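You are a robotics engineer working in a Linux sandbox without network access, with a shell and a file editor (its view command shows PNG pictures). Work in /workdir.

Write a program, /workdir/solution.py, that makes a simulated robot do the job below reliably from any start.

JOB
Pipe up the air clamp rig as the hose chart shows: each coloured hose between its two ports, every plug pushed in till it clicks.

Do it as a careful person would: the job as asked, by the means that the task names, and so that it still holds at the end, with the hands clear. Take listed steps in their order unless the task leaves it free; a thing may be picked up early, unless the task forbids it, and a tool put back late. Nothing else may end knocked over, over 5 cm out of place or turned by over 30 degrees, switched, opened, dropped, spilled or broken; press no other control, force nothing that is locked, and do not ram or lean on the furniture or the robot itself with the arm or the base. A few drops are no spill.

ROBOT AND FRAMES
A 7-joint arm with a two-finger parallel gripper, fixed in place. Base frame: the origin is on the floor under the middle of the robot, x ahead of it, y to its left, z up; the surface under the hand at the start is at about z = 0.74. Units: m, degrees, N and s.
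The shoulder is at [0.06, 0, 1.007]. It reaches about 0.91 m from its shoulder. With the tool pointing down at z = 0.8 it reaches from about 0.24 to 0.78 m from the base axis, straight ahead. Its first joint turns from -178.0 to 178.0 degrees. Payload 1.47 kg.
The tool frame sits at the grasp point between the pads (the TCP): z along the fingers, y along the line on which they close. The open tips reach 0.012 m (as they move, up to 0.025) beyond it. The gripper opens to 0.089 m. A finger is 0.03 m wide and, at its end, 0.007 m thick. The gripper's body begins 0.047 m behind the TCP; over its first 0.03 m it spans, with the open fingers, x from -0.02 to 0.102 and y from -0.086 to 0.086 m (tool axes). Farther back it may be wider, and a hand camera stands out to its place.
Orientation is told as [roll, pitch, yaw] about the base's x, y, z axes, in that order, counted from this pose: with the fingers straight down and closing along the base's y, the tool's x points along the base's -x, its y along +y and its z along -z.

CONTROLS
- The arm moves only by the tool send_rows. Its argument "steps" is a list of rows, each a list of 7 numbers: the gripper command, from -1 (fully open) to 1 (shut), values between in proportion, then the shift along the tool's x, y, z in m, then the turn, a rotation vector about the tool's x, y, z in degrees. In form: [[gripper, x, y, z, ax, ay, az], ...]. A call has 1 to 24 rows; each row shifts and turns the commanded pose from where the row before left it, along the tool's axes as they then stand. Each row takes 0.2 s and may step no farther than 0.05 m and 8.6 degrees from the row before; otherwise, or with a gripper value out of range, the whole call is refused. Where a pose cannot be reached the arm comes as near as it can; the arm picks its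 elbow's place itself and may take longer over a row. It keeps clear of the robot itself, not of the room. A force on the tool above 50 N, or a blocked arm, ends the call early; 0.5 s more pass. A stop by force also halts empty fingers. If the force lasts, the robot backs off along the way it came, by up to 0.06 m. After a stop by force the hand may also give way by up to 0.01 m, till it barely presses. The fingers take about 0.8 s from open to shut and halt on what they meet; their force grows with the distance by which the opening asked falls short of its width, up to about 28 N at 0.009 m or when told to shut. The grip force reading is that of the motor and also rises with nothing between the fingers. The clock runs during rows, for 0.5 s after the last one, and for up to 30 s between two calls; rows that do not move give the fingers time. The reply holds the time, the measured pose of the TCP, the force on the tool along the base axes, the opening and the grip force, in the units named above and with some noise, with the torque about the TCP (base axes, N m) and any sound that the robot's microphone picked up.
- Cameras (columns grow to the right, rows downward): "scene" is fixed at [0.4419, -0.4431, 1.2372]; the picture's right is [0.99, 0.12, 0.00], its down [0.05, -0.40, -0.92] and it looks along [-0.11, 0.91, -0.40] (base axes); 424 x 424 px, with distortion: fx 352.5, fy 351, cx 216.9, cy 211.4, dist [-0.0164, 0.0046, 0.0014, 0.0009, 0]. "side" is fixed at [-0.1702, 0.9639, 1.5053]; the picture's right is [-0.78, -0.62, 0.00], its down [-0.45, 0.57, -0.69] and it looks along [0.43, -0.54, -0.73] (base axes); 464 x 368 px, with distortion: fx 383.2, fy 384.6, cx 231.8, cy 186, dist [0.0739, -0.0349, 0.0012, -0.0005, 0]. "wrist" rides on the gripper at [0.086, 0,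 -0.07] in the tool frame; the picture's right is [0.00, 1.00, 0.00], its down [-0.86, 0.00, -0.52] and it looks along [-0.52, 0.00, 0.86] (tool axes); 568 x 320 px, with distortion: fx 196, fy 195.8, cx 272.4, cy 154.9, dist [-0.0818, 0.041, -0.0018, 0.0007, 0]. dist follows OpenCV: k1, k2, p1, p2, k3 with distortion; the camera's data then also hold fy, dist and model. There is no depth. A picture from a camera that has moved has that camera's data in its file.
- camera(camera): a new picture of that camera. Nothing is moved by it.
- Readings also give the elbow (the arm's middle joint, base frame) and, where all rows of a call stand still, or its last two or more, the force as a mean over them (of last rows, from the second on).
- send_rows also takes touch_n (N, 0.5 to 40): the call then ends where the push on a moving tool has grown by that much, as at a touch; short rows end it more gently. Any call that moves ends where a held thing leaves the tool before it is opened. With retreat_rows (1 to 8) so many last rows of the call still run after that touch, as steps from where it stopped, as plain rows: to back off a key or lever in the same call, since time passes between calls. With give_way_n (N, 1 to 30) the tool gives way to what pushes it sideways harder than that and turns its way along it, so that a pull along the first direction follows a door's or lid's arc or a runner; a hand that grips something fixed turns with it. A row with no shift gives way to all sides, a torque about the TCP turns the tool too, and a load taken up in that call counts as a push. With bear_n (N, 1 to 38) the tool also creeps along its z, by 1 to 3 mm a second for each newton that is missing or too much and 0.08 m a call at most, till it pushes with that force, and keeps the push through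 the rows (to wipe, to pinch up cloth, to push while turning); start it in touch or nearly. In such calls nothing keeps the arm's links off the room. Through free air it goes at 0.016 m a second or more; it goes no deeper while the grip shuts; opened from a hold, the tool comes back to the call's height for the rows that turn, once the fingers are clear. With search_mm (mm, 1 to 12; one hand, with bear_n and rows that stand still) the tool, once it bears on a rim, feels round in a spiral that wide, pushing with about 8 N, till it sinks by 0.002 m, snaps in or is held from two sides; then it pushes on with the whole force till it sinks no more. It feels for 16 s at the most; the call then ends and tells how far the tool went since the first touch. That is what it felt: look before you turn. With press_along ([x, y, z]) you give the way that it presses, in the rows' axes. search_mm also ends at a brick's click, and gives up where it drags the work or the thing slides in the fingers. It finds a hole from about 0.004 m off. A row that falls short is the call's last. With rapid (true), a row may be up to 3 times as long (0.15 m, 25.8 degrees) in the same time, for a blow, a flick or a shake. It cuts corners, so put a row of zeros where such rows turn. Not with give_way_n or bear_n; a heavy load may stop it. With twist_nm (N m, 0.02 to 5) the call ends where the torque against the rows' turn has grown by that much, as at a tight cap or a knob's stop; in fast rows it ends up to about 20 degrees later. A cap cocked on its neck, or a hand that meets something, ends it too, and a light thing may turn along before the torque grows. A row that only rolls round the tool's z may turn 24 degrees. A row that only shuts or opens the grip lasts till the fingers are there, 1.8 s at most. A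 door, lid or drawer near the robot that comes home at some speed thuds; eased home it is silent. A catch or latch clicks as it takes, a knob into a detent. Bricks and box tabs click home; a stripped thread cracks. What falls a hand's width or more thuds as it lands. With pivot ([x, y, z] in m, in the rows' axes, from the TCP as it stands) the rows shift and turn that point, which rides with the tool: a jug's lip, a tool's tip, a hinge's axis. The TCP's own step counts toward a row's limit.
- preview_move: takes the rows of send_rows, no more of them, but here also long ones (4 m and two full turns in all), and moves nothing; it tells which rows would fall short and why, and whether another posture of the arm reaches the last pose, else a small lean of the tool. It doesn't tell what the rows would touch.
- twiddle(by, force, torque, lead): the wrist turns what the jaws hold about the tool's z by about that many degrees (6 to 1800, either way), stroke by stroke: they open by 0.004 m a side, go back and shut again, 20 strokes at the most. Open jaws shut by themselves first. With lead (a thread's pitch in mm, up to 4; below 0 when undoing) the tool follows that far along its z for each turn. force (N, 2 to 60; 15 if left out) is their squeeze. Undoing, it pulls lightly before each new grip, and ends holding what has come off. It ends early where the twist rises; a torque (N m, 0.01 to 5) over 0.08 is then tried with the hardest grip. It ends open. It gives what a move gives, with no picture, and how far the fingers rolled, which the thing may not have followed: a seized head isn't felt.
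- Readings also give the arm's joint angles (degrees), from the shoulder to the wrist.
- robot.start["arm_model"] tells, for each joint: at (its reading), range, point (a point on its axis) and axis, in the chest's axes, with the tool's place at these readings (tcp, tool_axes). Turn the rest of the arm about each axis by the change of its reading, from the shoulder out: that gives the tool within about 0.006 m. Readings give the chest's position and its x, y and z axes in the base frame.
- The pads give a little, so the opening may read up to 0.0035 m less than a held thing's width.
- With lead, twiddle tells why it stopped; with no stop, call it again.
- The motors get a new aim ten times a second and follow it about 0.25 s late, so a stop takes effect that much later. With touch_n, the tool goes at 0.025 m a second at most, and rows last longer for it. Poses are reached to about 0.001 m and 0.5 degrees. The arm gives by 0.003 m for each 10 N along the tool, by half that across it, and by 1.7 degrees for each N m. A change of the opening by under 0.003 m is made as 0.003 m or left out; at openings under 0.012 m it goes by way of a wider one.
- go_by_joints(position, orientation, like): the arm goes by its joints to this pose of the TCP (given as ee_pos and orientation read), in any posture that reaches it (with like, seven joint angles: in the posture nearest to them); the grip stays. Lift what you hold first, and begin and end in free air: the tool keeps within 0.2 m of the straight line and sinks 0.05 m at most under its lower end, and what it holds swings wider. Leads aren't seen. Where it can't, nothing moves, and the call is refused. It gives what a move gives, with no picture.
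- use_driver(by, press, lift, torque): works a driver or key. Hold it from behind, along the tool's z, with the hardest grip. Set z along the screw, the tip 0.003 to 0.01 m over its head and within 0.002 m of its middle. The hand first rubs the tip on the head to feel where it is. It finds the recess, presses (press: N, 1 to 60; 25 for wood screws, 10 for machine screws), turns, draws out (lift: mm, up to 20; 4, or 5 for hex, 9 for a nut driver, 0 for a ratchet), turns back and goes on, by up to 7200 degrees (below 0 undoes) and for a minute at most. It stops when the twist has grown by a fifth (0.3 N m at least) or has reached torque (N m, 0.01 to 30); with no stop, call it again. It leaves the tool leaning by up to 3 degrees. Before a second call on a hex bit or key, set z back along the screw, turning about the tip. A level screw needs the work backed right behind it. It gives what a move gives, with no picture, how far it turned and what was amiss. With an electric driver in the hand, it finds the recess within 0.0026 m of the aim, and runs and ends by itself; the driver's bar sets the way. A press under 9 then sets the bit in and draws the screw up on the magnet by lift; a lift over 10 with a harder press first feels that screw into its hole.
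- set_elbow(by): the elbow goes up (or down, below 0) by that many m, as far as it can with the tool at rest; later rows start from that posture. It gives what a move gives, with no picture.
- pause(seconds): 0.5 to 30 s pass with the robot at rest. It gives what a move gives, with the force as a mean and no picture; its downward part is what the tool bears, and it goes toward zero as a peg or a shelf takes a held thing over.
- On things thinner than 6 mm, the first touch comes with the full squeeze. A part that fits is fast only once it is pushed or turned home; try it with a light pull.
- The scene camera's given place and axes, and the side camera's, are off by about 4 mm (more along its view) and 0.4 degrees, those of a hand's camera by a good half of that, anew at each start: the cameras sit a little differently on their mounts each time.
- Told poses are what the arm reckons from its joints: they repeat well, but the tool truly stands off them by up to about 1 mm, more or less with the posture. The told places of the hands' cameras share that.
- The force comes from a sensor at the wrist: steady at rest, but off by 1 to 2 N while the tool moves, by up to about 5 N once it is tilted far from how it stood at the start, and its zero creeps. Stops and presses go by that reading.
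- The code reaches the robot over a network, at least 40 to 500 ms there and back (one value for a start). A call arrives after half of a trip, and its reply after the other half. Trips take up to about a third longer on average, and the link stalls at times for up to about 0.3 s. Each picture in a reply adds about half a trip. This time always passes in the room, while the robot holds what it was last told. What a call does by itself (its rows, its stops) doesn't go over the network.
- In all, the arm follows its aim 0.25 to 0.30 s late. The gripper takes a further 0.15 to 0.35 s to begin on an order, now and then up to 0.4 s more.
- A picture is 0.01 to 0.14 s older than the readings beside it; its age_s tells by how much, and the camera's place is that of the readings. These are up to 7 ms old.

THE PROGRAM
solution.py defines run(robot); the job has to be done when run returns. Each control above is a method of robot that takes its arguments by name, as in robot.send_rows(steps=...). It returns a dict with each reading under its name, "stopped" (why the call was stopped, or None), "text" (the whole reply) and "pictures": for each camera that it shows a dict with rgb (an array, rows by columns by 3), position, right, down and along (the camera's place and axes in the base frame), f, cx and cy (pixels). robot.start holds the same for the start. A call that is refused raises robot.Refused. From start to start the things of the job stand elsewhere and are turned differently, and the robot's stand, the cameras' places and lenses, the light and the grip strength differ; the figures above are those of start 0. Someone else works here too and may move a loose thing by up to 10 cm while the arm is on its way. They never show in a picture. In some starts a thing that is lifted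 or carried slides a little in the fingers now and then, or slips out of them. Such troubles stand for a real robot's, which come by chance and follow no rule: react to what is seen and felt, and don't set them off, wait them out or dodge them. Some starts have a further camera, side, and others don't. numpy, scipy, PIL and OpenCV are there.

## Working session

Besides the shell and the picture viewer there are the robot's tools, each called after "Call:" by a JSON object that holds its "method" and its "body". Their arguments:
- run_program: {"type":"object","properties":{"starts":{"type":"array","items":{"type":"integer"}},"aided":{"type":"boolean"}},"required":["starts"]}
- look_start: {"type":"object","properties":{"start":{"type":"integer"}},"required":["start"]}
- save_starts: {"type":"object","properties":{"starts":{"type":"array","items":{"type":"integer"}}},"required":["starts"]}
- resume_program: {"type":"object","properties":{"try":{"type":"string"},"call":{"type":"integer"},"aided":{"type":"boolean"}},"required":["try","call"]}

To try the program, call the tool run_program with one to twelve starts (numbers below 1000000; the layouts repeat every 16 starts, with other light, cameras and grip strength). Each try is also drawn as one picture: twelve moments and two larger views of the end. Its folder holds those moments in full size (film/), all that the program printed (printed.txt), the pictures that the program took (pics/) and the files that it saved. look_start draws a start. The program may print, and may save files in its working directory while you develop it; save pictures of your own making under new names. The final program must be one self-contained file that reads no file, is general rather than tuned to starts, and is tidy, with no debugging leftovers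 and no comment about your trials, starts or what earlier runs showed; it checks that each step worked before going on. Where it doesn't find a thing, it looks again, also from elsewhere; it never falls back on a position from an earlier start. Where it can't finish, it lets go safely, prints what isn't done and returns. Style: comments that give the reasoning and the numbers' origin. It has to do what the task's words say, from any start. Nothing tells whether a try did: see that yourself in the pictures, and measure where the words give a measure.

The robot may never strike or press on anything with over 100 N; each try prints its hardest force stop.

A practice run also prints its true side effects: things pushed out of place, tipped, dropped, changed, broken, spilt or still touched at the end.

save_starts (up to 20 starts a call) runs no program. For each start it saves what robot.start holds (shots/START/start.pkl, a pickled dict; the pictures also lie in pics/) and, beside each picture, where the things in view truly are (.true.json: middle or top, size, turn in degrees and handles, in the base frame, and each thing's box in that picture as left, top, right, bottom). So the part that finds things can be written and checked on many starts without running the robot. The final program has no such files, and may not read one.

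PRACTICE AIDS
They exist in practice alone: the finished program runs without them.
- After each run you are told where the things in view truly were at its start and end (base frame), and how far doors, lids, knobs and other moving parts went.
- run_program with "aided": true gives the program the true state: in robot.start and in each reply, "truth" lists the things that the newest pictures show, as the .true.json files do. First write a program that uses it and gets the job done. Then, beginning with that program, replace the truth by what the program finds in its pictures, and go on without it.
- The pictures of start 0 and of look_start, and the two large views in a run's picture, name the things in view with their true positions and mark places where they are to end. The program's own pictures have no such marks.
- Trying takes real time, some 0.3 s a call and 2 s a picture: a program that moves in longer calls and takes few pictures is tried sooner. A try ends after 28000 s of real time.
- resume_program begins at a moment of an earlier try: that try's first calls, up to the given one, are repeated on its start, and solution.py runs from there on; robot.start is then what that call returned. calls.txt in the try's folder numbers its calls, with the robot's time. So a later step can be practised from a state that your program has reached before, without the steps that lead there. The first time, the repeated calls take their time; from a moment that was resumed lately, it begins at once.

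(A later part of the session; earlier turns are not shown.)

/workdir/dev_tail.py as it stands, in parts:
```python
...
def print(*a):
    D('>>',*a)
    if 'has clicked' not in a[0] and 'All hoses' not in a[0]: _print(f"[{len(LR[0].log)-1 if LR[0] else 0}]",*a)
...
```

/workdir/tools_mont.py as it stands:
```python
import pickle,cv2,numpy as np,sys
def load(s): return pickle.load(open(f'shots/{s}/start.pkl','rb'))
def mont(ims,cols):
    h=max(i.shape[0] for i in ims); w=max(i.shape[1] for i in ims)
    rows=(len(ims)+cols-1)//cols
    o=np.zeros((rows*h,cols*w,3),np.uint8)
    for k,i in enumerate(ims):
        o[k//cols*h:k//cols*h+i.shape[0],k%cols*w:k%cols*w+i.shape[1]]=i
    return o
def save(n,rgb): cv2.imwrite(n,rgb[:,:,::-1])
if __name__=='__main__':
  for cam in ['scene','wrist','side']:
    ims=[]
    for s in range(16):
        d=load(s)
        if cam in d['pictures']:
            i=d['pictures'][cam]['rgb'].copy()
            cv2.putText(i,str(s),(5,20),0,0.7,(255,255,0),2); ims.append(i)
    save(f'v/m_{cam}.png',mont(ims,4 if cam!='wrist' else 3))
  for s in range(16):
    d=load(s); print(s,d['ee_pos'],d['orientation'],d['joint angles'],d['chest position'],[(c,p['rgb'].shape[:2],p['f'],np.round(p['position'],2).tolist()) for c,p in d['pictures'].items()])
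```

Call:
{"method": "run_program", "body": {"starts": [73,74,75,76,77,78,79,87]}}

```text
start 73: the program ran to its end; ended at 1175 s after 688 calls; force stops 0; side effects: none; picture: runs/036_start73/film.png
truly, at the start (base frame, m): blue air hose middle [0.054, 0.499, 0.744]; blue hose plug middle [0.076, 0.624, 0.747], turned -31.0 degrees; blue hose plug middle [0.155, 0.577, 0.747], turned -31.0 degrees; red air hose middle [0.201, 0.345, 0.744]; red hose plug middle [0.261, 0.457, 0.747], turned -49.0 degrees; red hose plug middle [0.321, 0.387, 0.747], turned -49.0 degrees; yellow air hose middle [0.438, 0.31, 0.746]; yellow hose plug middle [0.49, 0.427, 0.747], turned -46.0 degrees; yellow hose plug middle [0.562, 0.353, 0.747], turned -50.0 degrees; green air hose middle [0.416, 0.305, 0.744]; green hose plug middle [0.424, 0.428, 0.747], turned -27.0 degrees; green hose plug middle [0.511, 0.396, 0.747], turned -29.0 degrees; black air hose middle [0.677, 0.188, 0.744]; black hose plug middle [0.702, 0.313, 0.747], turned -33.0 degrees; black hose plug middle [0.779, 0.263, 0.747], turned -33.0 degrees
truly, at the end (base frame, m): blue air hose middle [0.249, 0.529, 0.767]; blue hose plug middle [0.291, 0.651, 0.785], turned -45.0 degrees; blue hose plug middle [0.372, 0.57, 0.785], turned -45.0 degrees; red air hose middle [0.244, 0.556, 0.767]; red hose plug middle [0.224, 0.718, 0.785], turned -44.0 degrees; red hose plug middle [0.407, 0.534, 0.785], turned -46.0 degrees; yellow air hose middle [0.456, 0.339, 0.771]; yellow hose plug middle [0.443, 0.499, 0.785], turned -43.0 degrees; yellow hose plug middle [0.615, 0.326, 0.785], turned -47.0 degrees; green air hose middle [0.442, 0.337, 0.764]; green hose plug middle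 [0.478, 0.463, 0.785], turned -45.0 degrees; green hose plug middle [0.569, 0.371, 0.785], turned -45.0 degrees; black air hose middle [0.536, 0.264, 0.774]; black hose plug middle [0.513, 0.428, 0.785], turned -44.0 degrees; black hose plug middle [0.701, 0.241, 0.785], turned -45.0 degrees
The yellow hose has clicked into VALVE C.
The yellow hose has clicked into EJECTOR 4.
The red hose has clicked into CLAMP 1.
The red hose has clicked into VALVE B.
The green hose has clicked into VALVE D.
The green hose has clicked into EJECTOR 3.
The blue hose has clicked into VALVE A.
The blue hose has clicked into CLAMP 2.
Trying again: something is under the fingers.
The black hose has clicked into VALVE P.
The black hose has clicked into REGULATOR OUT.
All hoses are piped up as the chart shows.

start 74: the program ran to its end; ended at 1002 s after 730 calls; force stops 0; side effects: none; picture: runs/036_start74/film.png
truly, at the start (base frame, m): blue air hose middle [0.043, 0.548, 0.744]; blue hose plug middle [0.059, 0.674, 0.747], turned -29.0 degrees; blue hose plug middle [0.14, 0.63, 0.747], turned -29.0 degrees; red air hose middle [0.168, 0.452, 0.744]; red hose plug middle [0.257, 0.542, 0.747], turned -66.0 degrees; red hose plug middle [0.294, 0.458, 0.747], turned -66.0 degrees; yellow air hose middle [0.288, 0.363, 0.744]; yellow hose plug middle [0.394, 0.432, 0.747], turned -78.0 degrees; yellow hose plug middle [0.413, 0.342, 0.747], turned -78.0 degrees; green air hose middle [0.544, 0.23, 0.744]; green hose plug middle [0.581, 0.351, 0.747], turned -38.0 degrees; green hose plug middle [0.653, 0.294, 0.747], turned -38.0 degrees; black air hose middle [0.433, 0.161, 0.745]; black hose plug middle [0.545, 0.226, 0.748], turned -79.0 degrees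; black hose plug middle [0.556, 0.131, 0.747], turned -82.0 degrees; hose chart middle [0.542, 0.702, 0.873], turned -53.0 degrees
truly, at the end (base frame, m): blue air hose middle [0.249, 0.529, 0.766]; blue hose plug middle [0.291, 0.651, 0.785], turned -45.0 degrees; blue hose plug middle [0.372, 0.57, 0.785], turned -45.0 degrees; red air hose middle [0.245, 0.556, 0.766]; red hose plug middle [0.224, 0.718, 0.785], turned -44.0 degrees; red hose plug middle [0.407, 0.535, 0.785], turned -46.0 degrees; yellow air hose middle [0.455, 0.339, 0.775]; yellow hose plug middle [0.443, 0.499, 0.785], turned -44.0 degrees; yellow hose plug middle [0.615, 0.326, 0.785], turned -47.0 degrees; green air hose middle [0.444, 0.336, 0.764]; green hose plug middle [0.478, 0.464, 0.785], turned -46.0 degrees; green hose plug middle [0.57, 0.372, 0.785], turned -45.0 degrees; black air hose middle [0.536, 0.263, 0.772]; black hose plug middle [0.513, 0.428, 0.785], turned -44.0 degrees; black hose plug middle [0.7, 0.241, 0.785], turned -46.0 degrees
The yellow hose has clicked into VALVE C.
The yellow hose has clicked into EJECTOR 4.
The red hose has clicked into CLAMP 1.
The red hose has clicked into VALVE B.
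The blue hose has clicked into VALVE A.
Trying again: the blue plug can't be taken as planned.
The blue hose has clicked into CLAMP 2.
The black hose has clicked into REGULATOR OUT.
The green hose has clicked into VALVE D.
The black hose has clicked into VALVE P.
The green hose has clicked into EJECTOR 3.
All hoses are piped up as the chart shows.

start 75: the program ran to its end; ended at 921 s after 663 calls; force stops 0; side effects: none; picture: runs/036_start75/film.png
truly, at the start (base frame, m): blue air hose middle [0.113, 0.669, 0.744]; blue hose plug middle [0.185, 0.773, 0.747], turned -56.0 degrees; blue hose plug middle [0.237, 0.697, 0.747], turned -56.0 degrees; red air hose middle [0.216, 0.453, 0.744]; red hose plug middle [0.226, 0.58, 0.747], turned -26.0 degrees; red hose plug middle [0.309, 0.54, 0.747], turned -26.0 degrees; yellow air hose middle [0.344, 0.333, 0.744]; yellow hose plug middle [0.312, 0.455, 0.747], turned -9.0 degrees; yellow hose plug middle [0.405, 0.445, 0.747], turned -6.0 degrees; green air hose middle [0.303, 0.246, 0.745]; green hose plug middle [0.355, 0.357, 0.748], turned -48.0 degrees; green hose plug middle [0.419, 0.301, 0.747], turned -45.0 degrees; black air hose middle [0.493, 0.186, 0.744]; black hose plug middle [0.603, 0.251, 0.747], turned -81.0 degrees; black hose plug middle [0.618, 0.16, 0.747], turned -80.0 degrees
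truly, at the end (base frame, m): blue air hose middle [0.25, 0.528, 0.765]; blue hose plug middle [0.291, 0.651, 0.785], turned -45.0 degrees; blue hose plug middle [0.372, 0.57, 0.785], turned -45.0 degrees; red air hose middle [0.245, 0.556, 0.766]; red hose plug middle [0.224, 0.718, 0.785], turned -43.0 degrees; red hose plug middle [0.407, 0.535, 0.785], turned -46.0 degrees; yellow air hose middle [0.456, 0.339, 0.775]; yellow hose plug middle [0.443, 0.499, 0.785], turned -45.0 degrees; yellow hose plug middle [0.616, 0.326, 0.785], turned -46.0 degrees; green air hose middle [0.444, 0.336, 0.764]; green hose plug middle [0.478, 0.464, 0.785], turned -45.0 degrees; green hose plug middle [0.57, 0.372, 0.785], turned -45.0 degrees; black air hose middle [0.536, 0.264, 0.772]; black hose plug middle [0.514, 0.428, 0.785], turned -44.0 degrees; black hose plug middle [0.7, 0.241, 0.785], turned -46.0 degrees; hose chart middle [0.518, 0.727, 0.873], turned -60.0 degrees
The green hose has clicked into VALVE D.
The green hose has clicked into EJECTOR 3.
The black hose has clicked into REGULATOR OUT.
The black hose has clicked into VALVE P.
The yellow hose has clicked into EJECTOR 4.
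The yellow hose has clicked into VALVE C.
The red hose has clicked into CLAMP 1.
The red hose has clicked into VALVE B.
The blue hose has clicked into VALVE A.
The blue hose has clicked into CLAMP 2.
All hoses are piped up as the chart shows.

start 76: the program ran to its end; ended at 1111 s after 744 calls; force stops 0; side effects: none; picture: runs/036_start76/film.png
truly, at the start (base frame, m): blue air hose middle [0.063, 0.495, 0.744]; blue hose plug middle [0.043, 0.62, 0.747], turned -12.0 degrees; blue hose plug middle [0.133, 0.601, 0.747], turned -12.0 degrees; red air hose middle [0.238, 0.297, 0.744]; red hose plug middle [0.242, 0.424, 0.748], turned -23.0 degrees; red hose plug middle [0.314, 0.391, 0.747], turned -17.0 degrees; yellow air hose middle [0.265, 0.457, 0.744]; yellow hose plug middle [0.323, 0.57, 0.747], turned -48.0 degrees; yellow hose plug middle [0.384, 0.501, 0.747], turned -49.0 degrees; green air hose middle [0.417, 0.283, 0.744]; green hose plug middle [0.498, 0.38, 0.747], turned -61.0 degrees; green hose plug middle [0.542, 0.299, 0.747], turned -61.0 degrees; black air hose middle [0.592, 0.172, 0.744]; black hose plug middle [0.674, 0.269, 0.747], turned -62.0 degrees; black hose plug middle [0.718, 0.188, 0.747], turned -62.0 degrees
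truly, at the end (base frame, m): blue air hose middle [0.249, 0.529, 0.764]; blue hose plug middle [0.29, 0.651, 0.785], turned -45.0 degrees; blue hose plug middle [0.372, 0.57, 0.785], turned -45.0 degrees; red air hose middle [0.244, 0.555, 0.773]; red hose plug middle [0.224, 0.718, 0.785], turned -44.0 degrees; red hose plug middle [0.407, 0.534, 0.785], turned -45.0 degrees; yellow air hose middle [0.456, 0.34, 0.767]; yellow hose plug middle [0.442, 0.498, 0.785], turned -43.0 degrees; yellow hose plug middle [0.615, 0.326, 0.785], turned -47.0 degrees; green air hose middle [0.435, 0.345, 0.766]; green hose plug middle [0.478, 0.464, 0.785], turned -46.0 degrees; green hose plug middle [0.57, 0.372, 0.785], turned -46.0 degrees; black air hose middle [0.538, 0.264, 0.768]; black hose plug middle [0.514, 0.428, 0.785], turned -44.0 degrees; black hose plug middle [0.7, 0.241, 0.785], turned -47.0 degrees; hose chart middle [0.521, 0.754, 0.873], turned -44.0 degrees
The green hose has clicked into VALVE D.
The green hose has clicked into EJECTOR 3.
The black hose has clicked into REGULATOR OUT.
The black hose has clicked into VALVE P.
The yellow hose has clicked into EJECTOR 4.
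The yellow hose has clicked into VALVE C.
The blue hose has clicked into VALVE A.
The blue hose has clicked into CLAMP 2.
Trying again: the hose has caught on something.
The red hose has clicked into CLAMP 1.
The red hose has clicked into VALVE B.
All hoses are piped up as the chart shows.

start 77: the program ran to its end; ended at 1424 s after 985 calls; force stops 0; side effects: none; picture: runs/036_start77/film.png
truly, at the start (base frame, m): blue air hose middle [-0.011, 0.665, 0.744]; blue hose plug middle [0.095, 0.734, 0.747], turned -78.0 degrees; blue hose plug middle [0.114, 0.645, 0.747], turned -78.0 degrees; red air hose middle [0.15, 0.598, 0.744]; red hose plug middle [0.255, 0.673, 0.747], turned -78.0 degrees; red hose plug middle [0.274, 0.583, 0.747], turned -78.0 degrees; yellow air hose middle [0.303, 0.393, 0.744]; yellow hose plug middle [0.374, 0.498, 0.747], turned -55.0 degrees; yellow hose plug middle [0.426, 0.422, 0.747], turned -55.0 degrees; green air hose middle [0.317, 0.263, 0.745]; green hose plug middle [0.334, 0.389, 0.748], turned -28.0 degrees; green hose plug middle [0.414, 0.345, 0.747], turned -29.0 degrees; black air hose middle [0.523, 0.184, 0.744]; black hose plug middle [0.613, 0.274, 0.747], turned -66.0 degrees; black hose plug middle [0.65, 0.19, 0.747], turned -66.0 degrees
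truly, at the end (base frame, m): blue air hose middle [0.25, 0.529, 0.765]; blue hose plug middle [0.291, 0.651, 0.785], turned -45.0 degrees; blue hose plug middle [0.372, 0.57, 0.785], turned -45.0 degrees; red air hose middle [0.246, 0.554, 0.765]; red hose plug middle [0.223, 0.718, 0.785], turned -43.0 degrees; red hose plug middle [0.407, 0.535, 0.785], turned -46.0 degrees; yellow air hose middle [0.456, 0.339, 0.768]; yellow hose plug middle [0.443, 0.499, 0.785], turned -43.0 degrees; yellow hose plug middle [0.615, 0.326, 0.785], turned -47.0 degrees; green air hose middle [0.444, 0.336, 0.765]; green hose plug middle [0.478, 0.464, 0.785], turned -45.0 degrees; green hose plug middle [0.57, 0.372, 0.785], turned -45.0 degrees; black air hose middle [0.537, 0.265, 0.765]; black hose plug middle [0.514, 0.428, 0.785], turned -44.0 degrees; black hose plug middle [0.7, 0.241, 0.785], turned -47.0 degrees; hose chart middle [0.529, 0.691, 0.873], turned -43.0 degrees
The black hose has clicked into REGULATOR OUT.
The black hose has clicked into VALVE P.
The yellow hose has clicked into EJECTOR 4.
The yellow hose has clicked into VALVE C.
The green hose has clicked into EJECTOR 3.
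Trying again: no click at CLAMP 1.
The red hose has clicked into CLAMP 1.
The red hose has clicked into VALVE B.
The blue hose has clicked into VALVE A.
The blue hose has clicked into CLAMP 2.
The green hose has clicked into VALVE D.
All hoses are piped up as the chart shows.

start 78: the program ran to its end; ended at 1094 s after 631 calls; force stops 0; side effects: none; picture: runs/036_start78/film.png
truly, at the start (base frame, m): blue air hose middle [-0.013, 0.59, 0.744]; blue hose plug middle [0.089, 0.665, 0.747], turned -75.0 degrees; blue hose plug middle [0.113, 0.576, 0.747], turned -75.0 degrees; red air hose middle [0.169, 0.528, 0.744]; red hose plug middle [0.204, 0.65, 0.747], turned -37.0 degrees; red hose plug middle [0.277, 0.594, 0.747], turned -37.0 degrees; yellow air hose middle [0.269, 0.358, 0.744]; yellow hose plug middle [0.305, 0.479, 0.747], turned -38.0 degrees; yellow hose plug middle [0.378, 0.423, 0.747], turned -38.0 degrees; green air hose middle [0.444, 0.303, 0.744]; green hose plug middle [0.467, 0.428, 0.747], turned -32.0 degrees; green hose plug middle [0.545, 0.38, 0.747], turned -32.0 degrees; black air hose middle [0.641, 0.091, 0.744]; black hose plug middle [0.641, 0.218, 0.747], turned -21.0 degrees; black hose plug middle [0.726, 0.185, 0.747], turned -21.0 degrees
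truly, at the end (base frame, m): blue air hose middle [0.249, 0.529, 0.765]; blue hose plug middle [0.291, 0.651, 0.785], turned -45.0 degrees; blue hose plug middle [0.371, 0.569, 0.785], turned -45.0 degrees; red air hose middle [0.245, 0.556, 0.766]; red hose plug middle [0.224, 0.718, 0.785], turned -44.0 degrees; red hose plug middle [0.407, 0.534, 0.785], turned -45.0 degrees; yellow air hose middle [0.455, 0.339, 0.773]; yellow hose plug middle [0.443, 0.498, 0.785], turned -43.0 degrees; yellow hose plug middle [0.616, 0.326, 0.785], turned -46.0 degrees; green air hose middle [0.444, 0.336, 0.764]; green hose plug middle [0.478, 0.464, 0.785], turned -45.0 degrees; green hose plug middle [0.57, 0.372, 0.785], turned -45.0 degrees; black air hose middle [0.535, 0.264, 0.77]; black hose plug middle [0.514, 0.428, 0.785], turned -44.0 degrees; black hose plug middle [0.699, 0.24, 0.785], turned -47.0 degrees; hose chart middle [0.691, 0.605, 0.873], turned -42.0 degrees
The black hose has clicked into REGULATOR OUT.
The black hose has clicked into VALVE P.
The yellow hose has clicked into EJECTOR 4.
The yellow hose has clicked into VALVE C.
The red hose has clicked into CLAMP 1.
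The red hose has clicked into VALVE B.
The green hose has clicked into EJECTOR 3.
The green hose has clicked into VALVE D.
The blue hose has clicked into VALVE A.
The blue hose has clicked into CLAMP 2.
All hoses are piped up as the chart shows.

start 79: the program ran to its end; ended at 1075 s after 705 calls; force stops 0; side effects: none; picture: runs/036_start79/film.png
truly, at the start (base frame, m): blue air hose middle [0.055, 0.639, 0.744]; blue hose plug middle [0.09, 0.761, 0.747], turned -37.0 degrees; blue hose plug middle [0.163, 0.705, 0.747], turned -37.0 degrees; red air hose middle [0.117, 0.466, 0.744]; red hose plug middle [0.216, 0.546, 0.747], turned -72.0 degrees; red hose plug middle [0.244, 0.459, 0.747], turned -72.0 degrees; yellow air hose middle [0.372, 0.349, 0.744]; yellow hose plug middle [0.398, 0.473, 0.747], turned -33.0 degrees; yellow hose plug middle [0.475, 0.423, 0.747], turned -33.0 degrees; green air hose middle [0.5, 0.231, 0.744]; green hose plug middle [0.502, 0.354, 0.747], turned -18.0 degrees; green hose plug middle [0.589, 0.325, 0.747], turned -18.0 degrees; black air hose middle [0.567, 0.059, 0.744]; black hose plug middle [0.539, 0.183, 0.747], turned -9.0 degrees; black hose plug middle [0.63, 0.169, 0.747], turned -8.0 degrees
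truly, at the end (base frame, m): blue air hose middle [0.249, 0.529, 0.765]; blue hose plug middle [0.291, 0.651, 0.785], turned -45.0 degrees; blue hose plug middle [0.372, 0.57, 0.785], turned -45.0 degrees; red air hose middle [0.245, 0.556, 0.766]; red hose plug middle [0.224, 0.718, 0.785], turned -44.0 degrees; red hose plug middle [0.407, 0.535, 0.785], turned -46.0 degrees; yellow air hose middle [0.456, 0.339, 0.77]; yellow hose plug middle [0.443, 0.499, 0.785], turned -43.0 degrees; yellow hose plug middle [0.615, 0.326, 0.785], turned -46.0 degrees; green air hose middle [0.439, 0.341, 0.764]; green hose plug middle [0.478, 0.464, 0.785], turned -45.0 degrees; green hose plug middle [0.57, 0.372, 0.785], turned -45.0 degrees; black air hose middle [0.536, 0.264, 0.773]; black hose plug middle [0.513, 0.428, 0.785], turned -44.0 degrees; black hose plug middle [0.701, 0.241, 0.785], turned -45.0 degrees; hose chart middle [0.584, 0.637, 0.873], turned -38.0 degrees
The red hose has clicked into CLAMP 1.
The red hose has clicked into VALVE B.
Trying again: no click at EJECTOR 3.
The green hose has clicked into EJECTOR 3.
The yellow hose has clicked into EJECTOR 4.
The yellow hose has clicked into VALVE C.
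The green hose has clicked into VALVE D.
The black hose has clicked into VALVE P.
The black hose has clicked into REGULATOR OUT.
The blue hose has clicked into VALVE A.
The blue hose has clicked into CLAMP 2.
All hoses are piped up as the chart shows.

start 87: the program ran to its end; ended at 1506 s after 1047 calls; force stops 0; side effects: none; picture: runs/036_start87/film.png
truly, at the start (base frame, m): blue air hose middle [0.073, 0.422, 0.743]; blue hose plug middle [0.114, 0.542, 0.747], turned -40.0 degrees; blue hose plug middle [0.184, 0.483, 0.747], turned -40.0 degrees; red air hose middle [0.155, 0.609, 0.744]; red hose plug middle [0.244, 0.683, 0.747], turned -72.0 degrees; red hose plug middle [0.272, 0.595, 0.747], turned -72.0 degrees; yellow air hose middle [0.241, 0.409, 0.744]; yellow hose plug middle [0.347, 0.479, 0.747], turned -78.0 degrees; yellow hose plug middle [0.366, 0.389, 0.747], turned -78.0 degrees; green air hose middle [0.392, 0.282, 0.744]; green hose plug middle [0.465, 0.393, 0.747], turned -53.0 degrees; green hose plug middle [0.516, 0.303, 0.747], turned -56.0 degrees; black air hose middle [0.378, 0.203, 0.746]; black hose plug middle [0.471, 0.292, 0.748], turned -66.0 degrees; black hose plug middle [0.504, 0.203, 0.747], turned -68.0 degrees
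truly, at the end (base frame, m): blue air hose middle [0.249, 0.529, 0.767]; blue hose plug middle [0.291, 0.651, 0.785], turned -45.0 degrees; blue hose plug middle [0.372, 0.57, 0.785], turned -45.0 degrees; red air hose middle [0.25, 0.558, 0.77]; red hose plug middle [0.224, 0.718, 0.785], turned -43.0 degrees; red hose plug middle [0.407, 0.535, 0.785], turned -46.0 degrees; yellow air hose middle [0.456, 0.341, 0.763]; yellow hose plug middle [0.443, 0.499, 0.785], turned -44.0 degrees; yellow hose plug middle [0.615, 0.326, 0.785], turned -47.0 degrees; green air hose middle [0.446, 0.334, 0.764]; green hose plug middle [0.478, 0.463, 0.785], turned -44.0 degrees; green hose plug middle [0.57, 0.372, 0.785], turned -44.0 degrees; black air hose middle [0.535, 0.265, 0.772]; black hose plug middle [0.513, 0.428, 0.785], turned -45.0 degrees; black hose plug middle [0.7, 0.241, 0.785], turned -46.0 degrees; hose chart middle [0.682, 0.576, 0.873], turned -40.0 degrees
The yellow hose has clicked into VALVE C.
The red hose has clicked into CLAMP 1.
The red hose has clicked into VALVE B.
The blue hose has clicked into CLAMP 2.
The blue hose has clicked into VALVE A.
The yellow hose has clicked into EJECTOR 4.
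Trying again: the fingers hold more than the plug.
Trying again: the plug doesn't find the bore.
The black plug is not in REGULATOR OUT.
The black hose has clicked into REGULATOR OUT.
Trying again: the plug has shifted in the fingers.
The green plug is not in VALVE D.
The green hose has clicked into VALVE D.
The green hose has clicked into EJECTOR 3.
The black hose has clicked into VALVE P.
All hoses are piped up as the chart shows.
```

```bash
cd /workdir && md5sum solution.py && cat src/[0-9]*.py | md5sum && wc -l solution.py && python3 -c "import ast;ast.parse(open('solution.py').read());print('ok')" && grep -nE "open\(|pickle|np\.load|imread|imwrite|truth" solution.py | head; ls runs | tail -20; ls runs/036_start87 runs/035_start65
```

```text
c356ed9bae0aae5aaa2d2cbc008d1263  solution.py
c356ed9bae0aae5aaa2d2cbc008d1263  -
1758 solution.py
ok
557:    # The order of the strokes doesn't depend on how near that is to the truth.
034_start60
034_start61
034_start62
034_start71
035_start64
035_start65
035_start66
035_start67
035_start68
035_start69
035_start70
035_start72
036_start73
036_start74
036_start75
036_start76
036_start77
036_start78
036_start79
036_start87
runs/035_start65:
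calls.txt
film
film.png
pics
printed.txt
solution.py

runs/036_start87:
calls.txt
film
film.png
pics
printed.txt
solution.py
```

View /workdir/runs/036_start87/film.png

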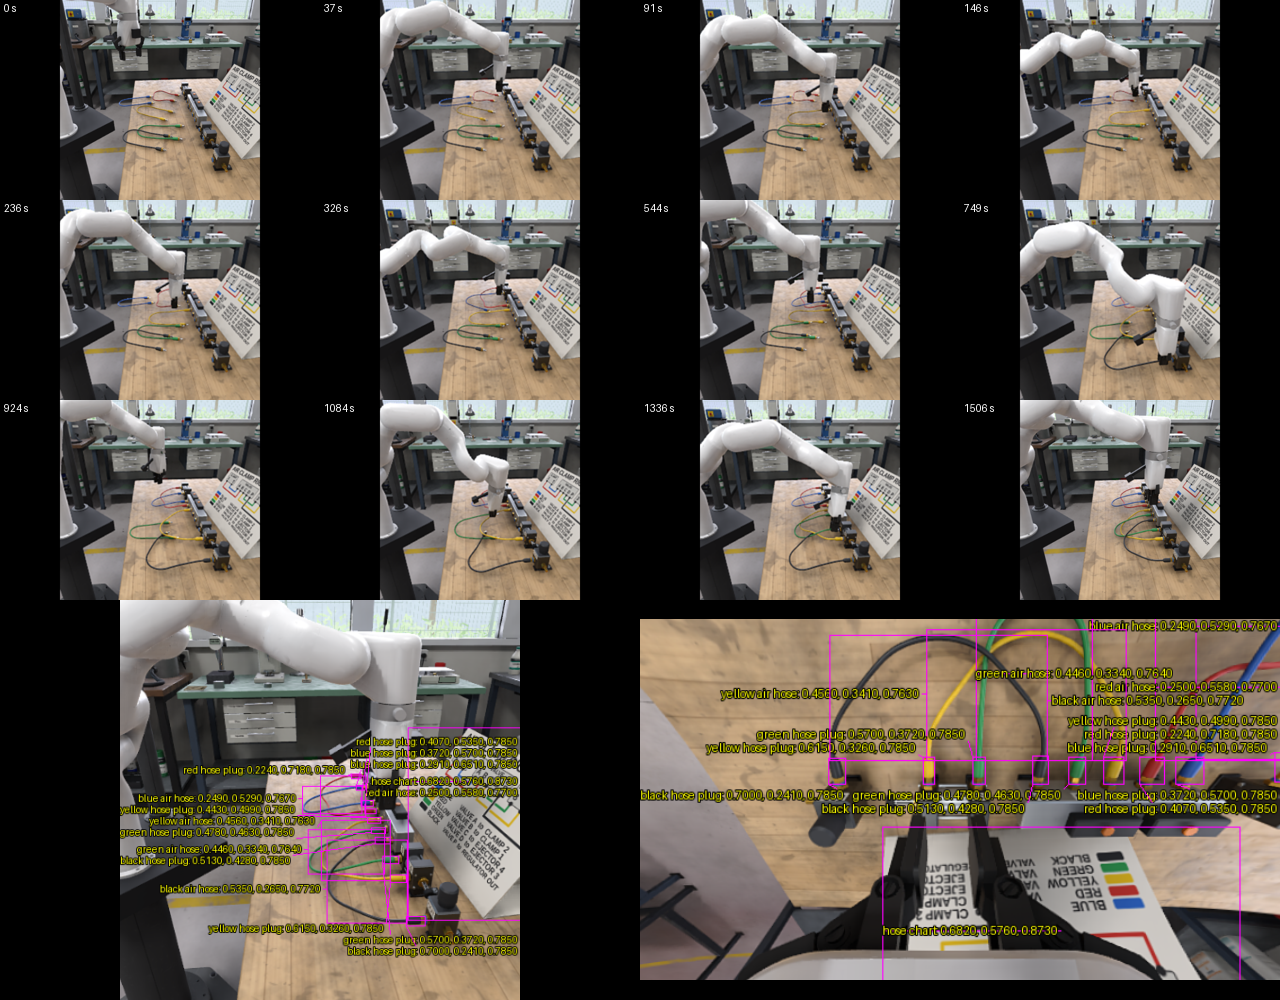

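View /workdir/runs/035_start65/film.png

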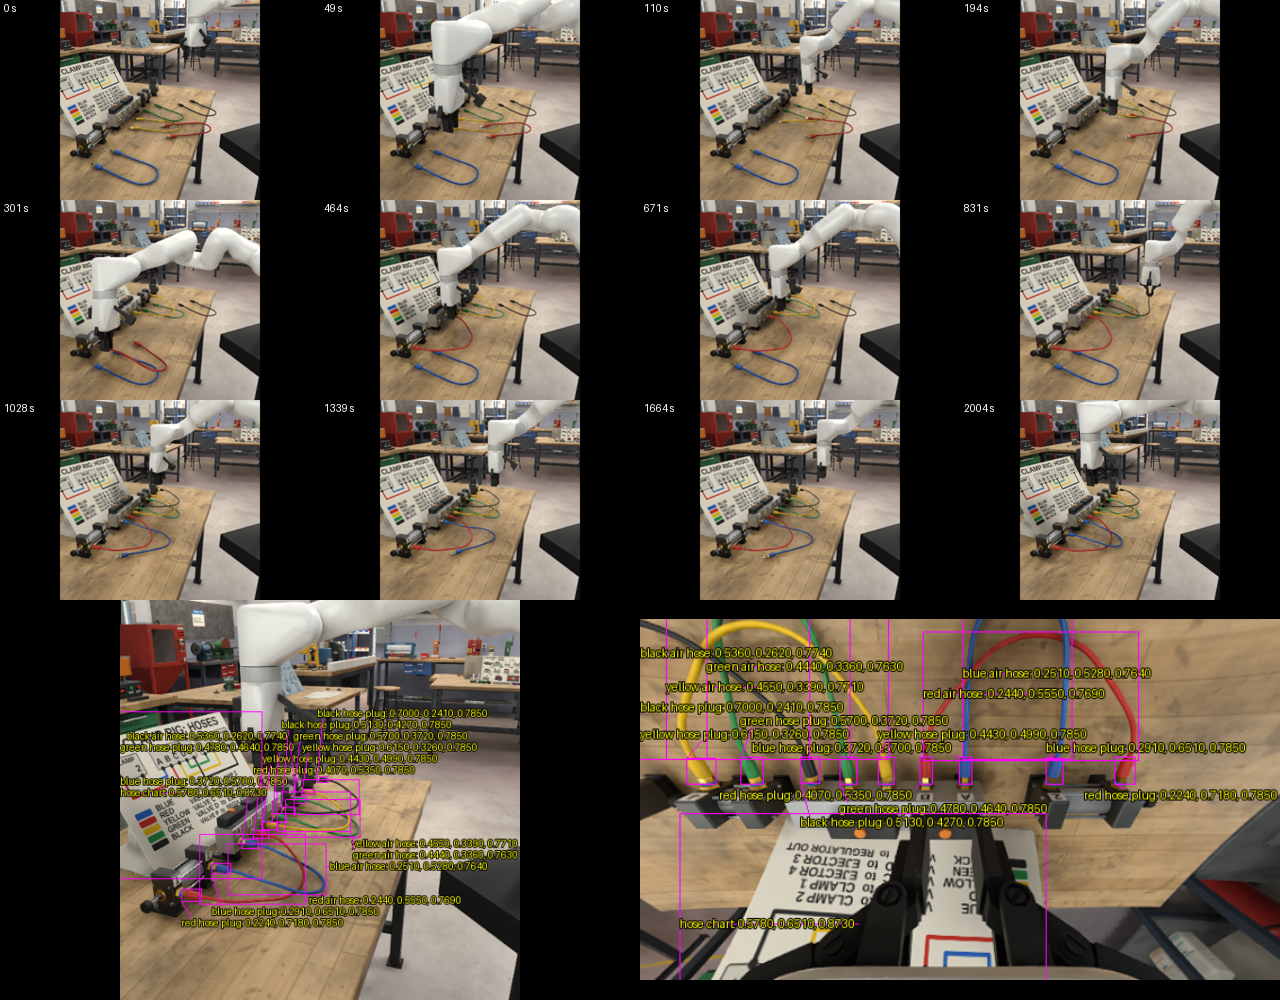

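```bash
cd /workdir && cat runs/035_start65/printed.txt; wc -l runs/035_start65/calls.txt; ls runs/035_start65/pics | wc -l; ls runs/035_start65/film; awk 'NR%12==1' runs/035_start65/calls.txt | cut -c1-170 | tail -70; cat ff.py
```

```text
The yellow hose has clicked into EJECTOR 4.
The yellow hose has clicked into VALVE C.
Trying again: no click at CLAMP 1.
The red hose has clicked into CLAMP 1.
The red hose has clicked into VALVE B.
The green hose has clicked into EJECTOR 3.
The green hose has clicked into VALVE D.
The black hose has clicked into VALVE P.
The black hose has clicked into REGULATOR OUT.
The blue hose has clicked into VALVE A.
Trying again: the hose has caught on something.
The blue hose has clicked into CLAMP 2.
All hoses are piped up as the chart shows.
1263 runs/035_start65/calls.txt
728
00_0s.png
01_49s.png
02_110s.png
03_194s.png
04_301s.png
05_464s.png
06_671s.png
07_831s.png
08_1028s.png
09_1339s.png
10_1664s.png
11_2004s.png
433 669.3 s send_rows
445 686.2 s send_rows
457 707.5 s send_rows
469 720.7 s send_rows
481 738.2 s camera
493 760.9 s camera
505 776.8 s send_rows
517 792.7 s camera
529 807.2 s send_rows
541 828.8 s send_rows
553 848.6 s send_rows
565 868.0 s go_by_joints
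577 881.3 s camera
589 902.0 s camera
601 925.2 s camera
613 940.7 s send_rows
625 959.1 s camera
637 972.1 s send_rows
649 999.4 s send_rows
661 1017.3 s camera
673 1030.2 s camera
685 1063.9 s send_rows
697 1081.7 s camera
709 1094.3 s camera
721 1124.8 s send_rows
733 1138.0 s send_rows
745 1159.5 s send_rows
757 1182.1 s camera
769 1195.3 s send_rows
781 1221.0 s send_rows
793 1238.5 s send_rows
805 1257.8 s send_rows
817 1281.4 s camera
829 1293.6 s camera
841 1314.6 s send_rows
853 1339.0 s send_rows
865 1351.3 s send_rows
877 1377.0 s send_rows
889 1394.7 s send_rows
901 1406.4 s send_rows
913 1439.4 s send_rows
925 1452.5 s camera
937 1473.7 s send_rows
949 1497.5 s camera
961 1511.1 s send_rows
973 1538.8 s send_rows
985 1557.2 s send_rows
997 1569.9 s send_rows
1009 1601.5 s go_by_joints
1021 1613.8 s camera
1033 1634.6 s send_rows
1045 1659.5 s send_rows
1057 1672.8 s send_rows
1069 1698.8 s send_rows
1081 1717.5 s send_rows
1093 1729.5 s send_rows
1105 1761.2 s send_rows
1117 1772.1 s camera
1129 1791.9 s send_rows
1141 1815.3 s send_rows
1153 1828.5 s camera
1165 1850.5 s send_rows
1177 1876.1 s camera
1189 1888.3 s camera
1201 1914.1 s send_rows
1213 1934.6 s send_rows
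1225 1949.8 s send_rows
1237 1966.7 s send_rows
1249 1983.3 s send_rows
1261 1995.3 s send_rows
"""Scenes from the pictures of a run without logs: ff.py RUN firstpic:lastpic:filled ..."""
import sys,glob,json,cv2,numpy as np,pickle,types,functools
import final as S, sc
from tools_mont import *
START=pickle.load(open('shots/0/start.pkl','rb'))
def view(f,mount,gap=0.024):
    p=json.load(open(f[:-3]+'json')); p['rgb']=np.ascontiguousarray(cv2.imread(f)[:,:,::-1])
    A=np.array([p[k] for k in('right','down','along')]); C=np.array([[0,1,0],[-0.856,0,-0.517],[-0.517,0,0.856]])
    axes=A.T@C; arm=types.SimpleNamespace(pos=np.array(p['position'])-axes@[0.086,0,-0.07],axes=axes,gap=gap)
    return S.View(p,arm,mount)
def files(run): return {int(f.split('/')[-1].split('_')[0]):f for f in glob.glob(f'runs/{run}/pics/*_wrist.png')}
@functools.cache
def calib(run):
    fs=files(run); vs=[view(fs[k],np.zeros(6),0.0887) for k in sorted(fs)[1:14]]
    rig=S.Rig(0.458,0.514,0.74,45.0); spots=[]
    for v in vs[:4]: spots+=S.collar_spots(v,0.785)
    rig,_=S.match_rig(spots,0.74); s=[]
    for v in vs:
        if v.tool_pos[2]>0.88: continue
        for port,m in enumerate(rig.ports):
            if S.unit(m-v.pos)@rig.inward>0.5:
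                px=S.find_bore(v,rig,port,0.014)
                if px is not None: s.append((v,port,px))
    rig,mount,miss=S.fit_rig(rig,s); return rig,mount
CH=dict(enumerate("red blue blue red yellow green black green yellow black".split()))
def job_at(run,a,b,filled):
    rig,mount=calib(run); fs=files(run); job=S.Job(types.SimpleNamespace(start=START)); job.rig,job.mount,job.chart=rig,mount,CH
    job.filled={p:CH[p] for p in filled}; job.clicked=set(filled)
    return job,S.Scene([view(fs[k],mount) for k in sorted(fs) if a<=k<=b],rig,job.arm,CH,job.filled)
def L(rig,p): return (rig.local(p)*1e3).round().astype(int).tolist()
def best(job,scene,n=5):
    rig=job.rig
    for c,pl,f in sorted(job.options(scene),key=lambda o:o[0])[:n]:
        a=f.args
        if f.func.__name__=='draw': print('  %.1f draw'%c,L(rig,a[0].centre),'y%.0f'%S.wrap(a[0].yaw-rig.yaw),'gap%.0f'%(a[0].gap*1e3),(rig.axes@a[1]*1e3).round(),round(a[2]),a[3])
        elif f.func.__name__=='pipe': print('  %.1f pipe'%c,a[1].colour,L(rig,a[1].pos),a[2])
        else: print('  press',a[1])
if __name__=='__main__':
    run=sys.argv[1]; ims=[]
    for x in sys.argv[2:]:
        a,b,f=x.split(':'); job,scene=job_at(run,int(a),int(b),[int(c) for c in f]); print(x,job.rig.origin.round(4),round(job.rig.yaw,1)); best(job,scene)
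        i=sc.draw(scene,1.2)[:520,:900].copy(); cv2.putText(i,x,(5,15),0,0.5,(0,0,0),1); ims.append(i)
    save('v/a.png',mont(ims,1))
```

```bash
cd /workdir && wc -l src/*.py && grep -n "^def \|^class \|    def " solution.py
```

```text
  116 src/10_head.py
  146 src/20_arm.py
  160 src/30_view.py
  119 src/40_rig.py
   38 src/45_chart.py
  180 src/50_hoses.py
  175 src/55_hand.py
  353 src/57_scene.py
  471 src/60_job.py
 1758 total
50:class GiveUp(Exception):
54:class Setback(Exception):
58:def remembered(method):
61:    def recall(self, *args):
69:def unit(v):
73:def heading(yaw):
78:def bearing(v):
83:def wrap(angle):
88:def ramp(value, zero, one):
93:def lattice(box, count):
99:def finger_reach(gap):
104:def hand_boxes(gap):
122:def tool_axes(yaw, roll=0.0, pitch=0.0):
128:class Arm:
136:    def __init__(self, robot):
153:    def take(self, reply):
168:    def clicked(self):
172:    def azimuth(self, pos):
177:    def winding(self):
180:    def easy_yaw(self, pos, yaw):
184:    def swing(self, pos, yaw, roll=0.0, pitch=0.0):
212:    def send(self, rows, **options):
221:    def move(self, pos, yaw=None, roll=0.0, pitch=0.0, **options):
236:    def shift(self, by, **options):
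240:    def nudge(self, by):
245:    def set_gap(self, gap):
250:    def straighten(self, yaw):
265:class View:
269:    def __init__(self, picture, arm, mount):
280:    def remount(self, mount):
284:    def distort(self, x, y):
292:    def depth(self, points):
295:    def project(self, points):
301:    def ray(self, pixels):
309:    def on_plane(self, pixels, point, normal=UP):
314:    def sample(self, image, points, outside=0.0):
323:    def sample_few(self, image, points, outside=-20.0):
328:    def gain(self):
337:    def balanced(self):
340:    def paint(self, corners):
351:    def behind_hand(self):
359:    def behind_rig(self, rig):
363:    def shares(self):
367:    def outline(self, colour):
375:    def unclear(self, colour, rig):
387:    def shows(self, colour, rig, points):
392:def blueness(rgb):
397:def colour_shares(rgb):
425:class Rig:
429:    def __init__(self, x, y, bench, yaw):
436:    def point(self, along, inward, up):
439:    def local(self, points):
442:    def solids(self):
446:    def skin(self):
456:    def distance(self, points):
463:def collar_spots(view, height):
477:def match_rig(spots, bench):
497:def find_bore(view, rig, port, reach):
523:def fit_rig(rig, sightings):
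529:    def misses(x):
550:def read_chart(view, rig):
590:class Plug:
593:    def __init__(self, colour, pos, yaw, rise=0.0):
597:    def bulk(self):
603:    def contour(self, view):
617:    def misses(self, views):
622:    def shown(self, views, rig):
628:    def brass(self, views):
636:    def fitted(self, views, rig):
642:        def plug(x):
645:        def misses(step):
661:def coloured(grid, views, rig):
686:def carve(views, rig):
706:def centre_line(cloud):
719:def find_plugs(colour, cloud, views, rig):
751:def sticks_out(colour, views, rig, port):
762:def box_distances(points, pos, axes, boxes):
769:def points_near(points, pos, reach):
773:class Grasp:
777:    def __init__(self, rig, centre, radius, yaw, slack, roll=0.0, pitch=0.0, ahead=0.0):
788:    def distances(self, points):
796:    def enclosed(self, points):
802:def measure_nut(view):
828:class Hold:
836:    def __init__(self, plug, arm, brushed):
859:    def weigh(self, miss, doubt):
868:    def see(self, views):
893:    def rise(self):
898:    def pitch(self):
903:    def fit(self):
908:    def aim(self, target, pose, inward):
913:    def best_tip(self, axes, inward):
925:    def missed(self, pos, axes, mouth, inward):
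940:def hindrance(crowding):
945:class Scene:
951:    def __init__(self, views, rig, arm, chart, filled):
969:    def side(self, colour):
973:    def unwound(self, plug):
979:    def known(self, colour):
983:    def last_seen(self, colour):
997:    def others(self, colour):
1002:    def crowding(self, grasp, hoses):
1009:    def covering(self, plug, hoses):
1015:    def swing(self, grasp, winding):
1021:    def port_swing(self, port, winding, roll):
1027:    def effort(self, swing, winding):
1033:    def route(self, grasp, port):
1045:    def plug_grasps(self, plug):
1067:    def plug_grasp(self, plug, port):
1077:    def arched(self, colour, pos, margin):
1086:    def fenced(self, colour, plug, port):
1092:    def fences(self, plug, port):
1096:    def mates(self, plug):
1099:    def aftermath(self, plug, port):
1119:    def port_for(self, plug):
1127:    def tube_grasps(self, colour):
1155:    def raised_leg(self, colour, grasp):
1164:    def leeway(self, grasp, way):
1175:    def drawing(self, colour, grasp, shift, turn):
1184:    def prospect(self, plug, port):
1195:    def strain(self, colour, hold, tail, end):
1206:    def swings(self, plug, grasp, leg):
1217:    def tows(self, plug, grasp):
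1241:    def shifts(self, plug):
1260:    def fetches(self, end):
1273:    def headroom(self, colour, start, goal, yaws):
1296:class Job:
1299:    def __init__(self, robot):
1315:    def look(self):
1318:    def travel(self, pos, yaw, pitch=0.0):
1325:    def look_from(self, pos, yaw, pitch=0.0):
1329:    def find_rig(self):
1344:    def calibrate(self):
1365:    def find_chart(self):
1377:    def survey(self, earlier=()):
1399:    def hover(self, grasp, winding):
1421:    def look_closely(self, scene, plug, grasp, yaw):
1437:    def take(self, grasp, yaw):
1457:    def carry(self, pos, *pose):
1468:    def let_go(self):
1485:    def withdraw(self):
1506:    def give_way(self):
1524:    def push(self, tare, first, enough):
1546:    def bring(self, scene, plug, hold, port, yaw, roll):
1575:    def plug_in(self, hold, mouth, yaw, roll):
1584:        def depth():
1587:        def stuck(force, travel):
1613:    def pipe(self, scene, plug, port, grasp, route):
1631:    def press_home(self, scene, port):
1652:    def note(self, port, clicked):
1660:    def draw(self, grasp, shift, turn, winding):
1672:    def options(self, scene):
1697:    def choose(self, scene):
1706:    def grudge(self, pos):
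1710:    def step(self):
1728:    def work(self):
1742:    def finish(self):
1749:def run(robot):
```

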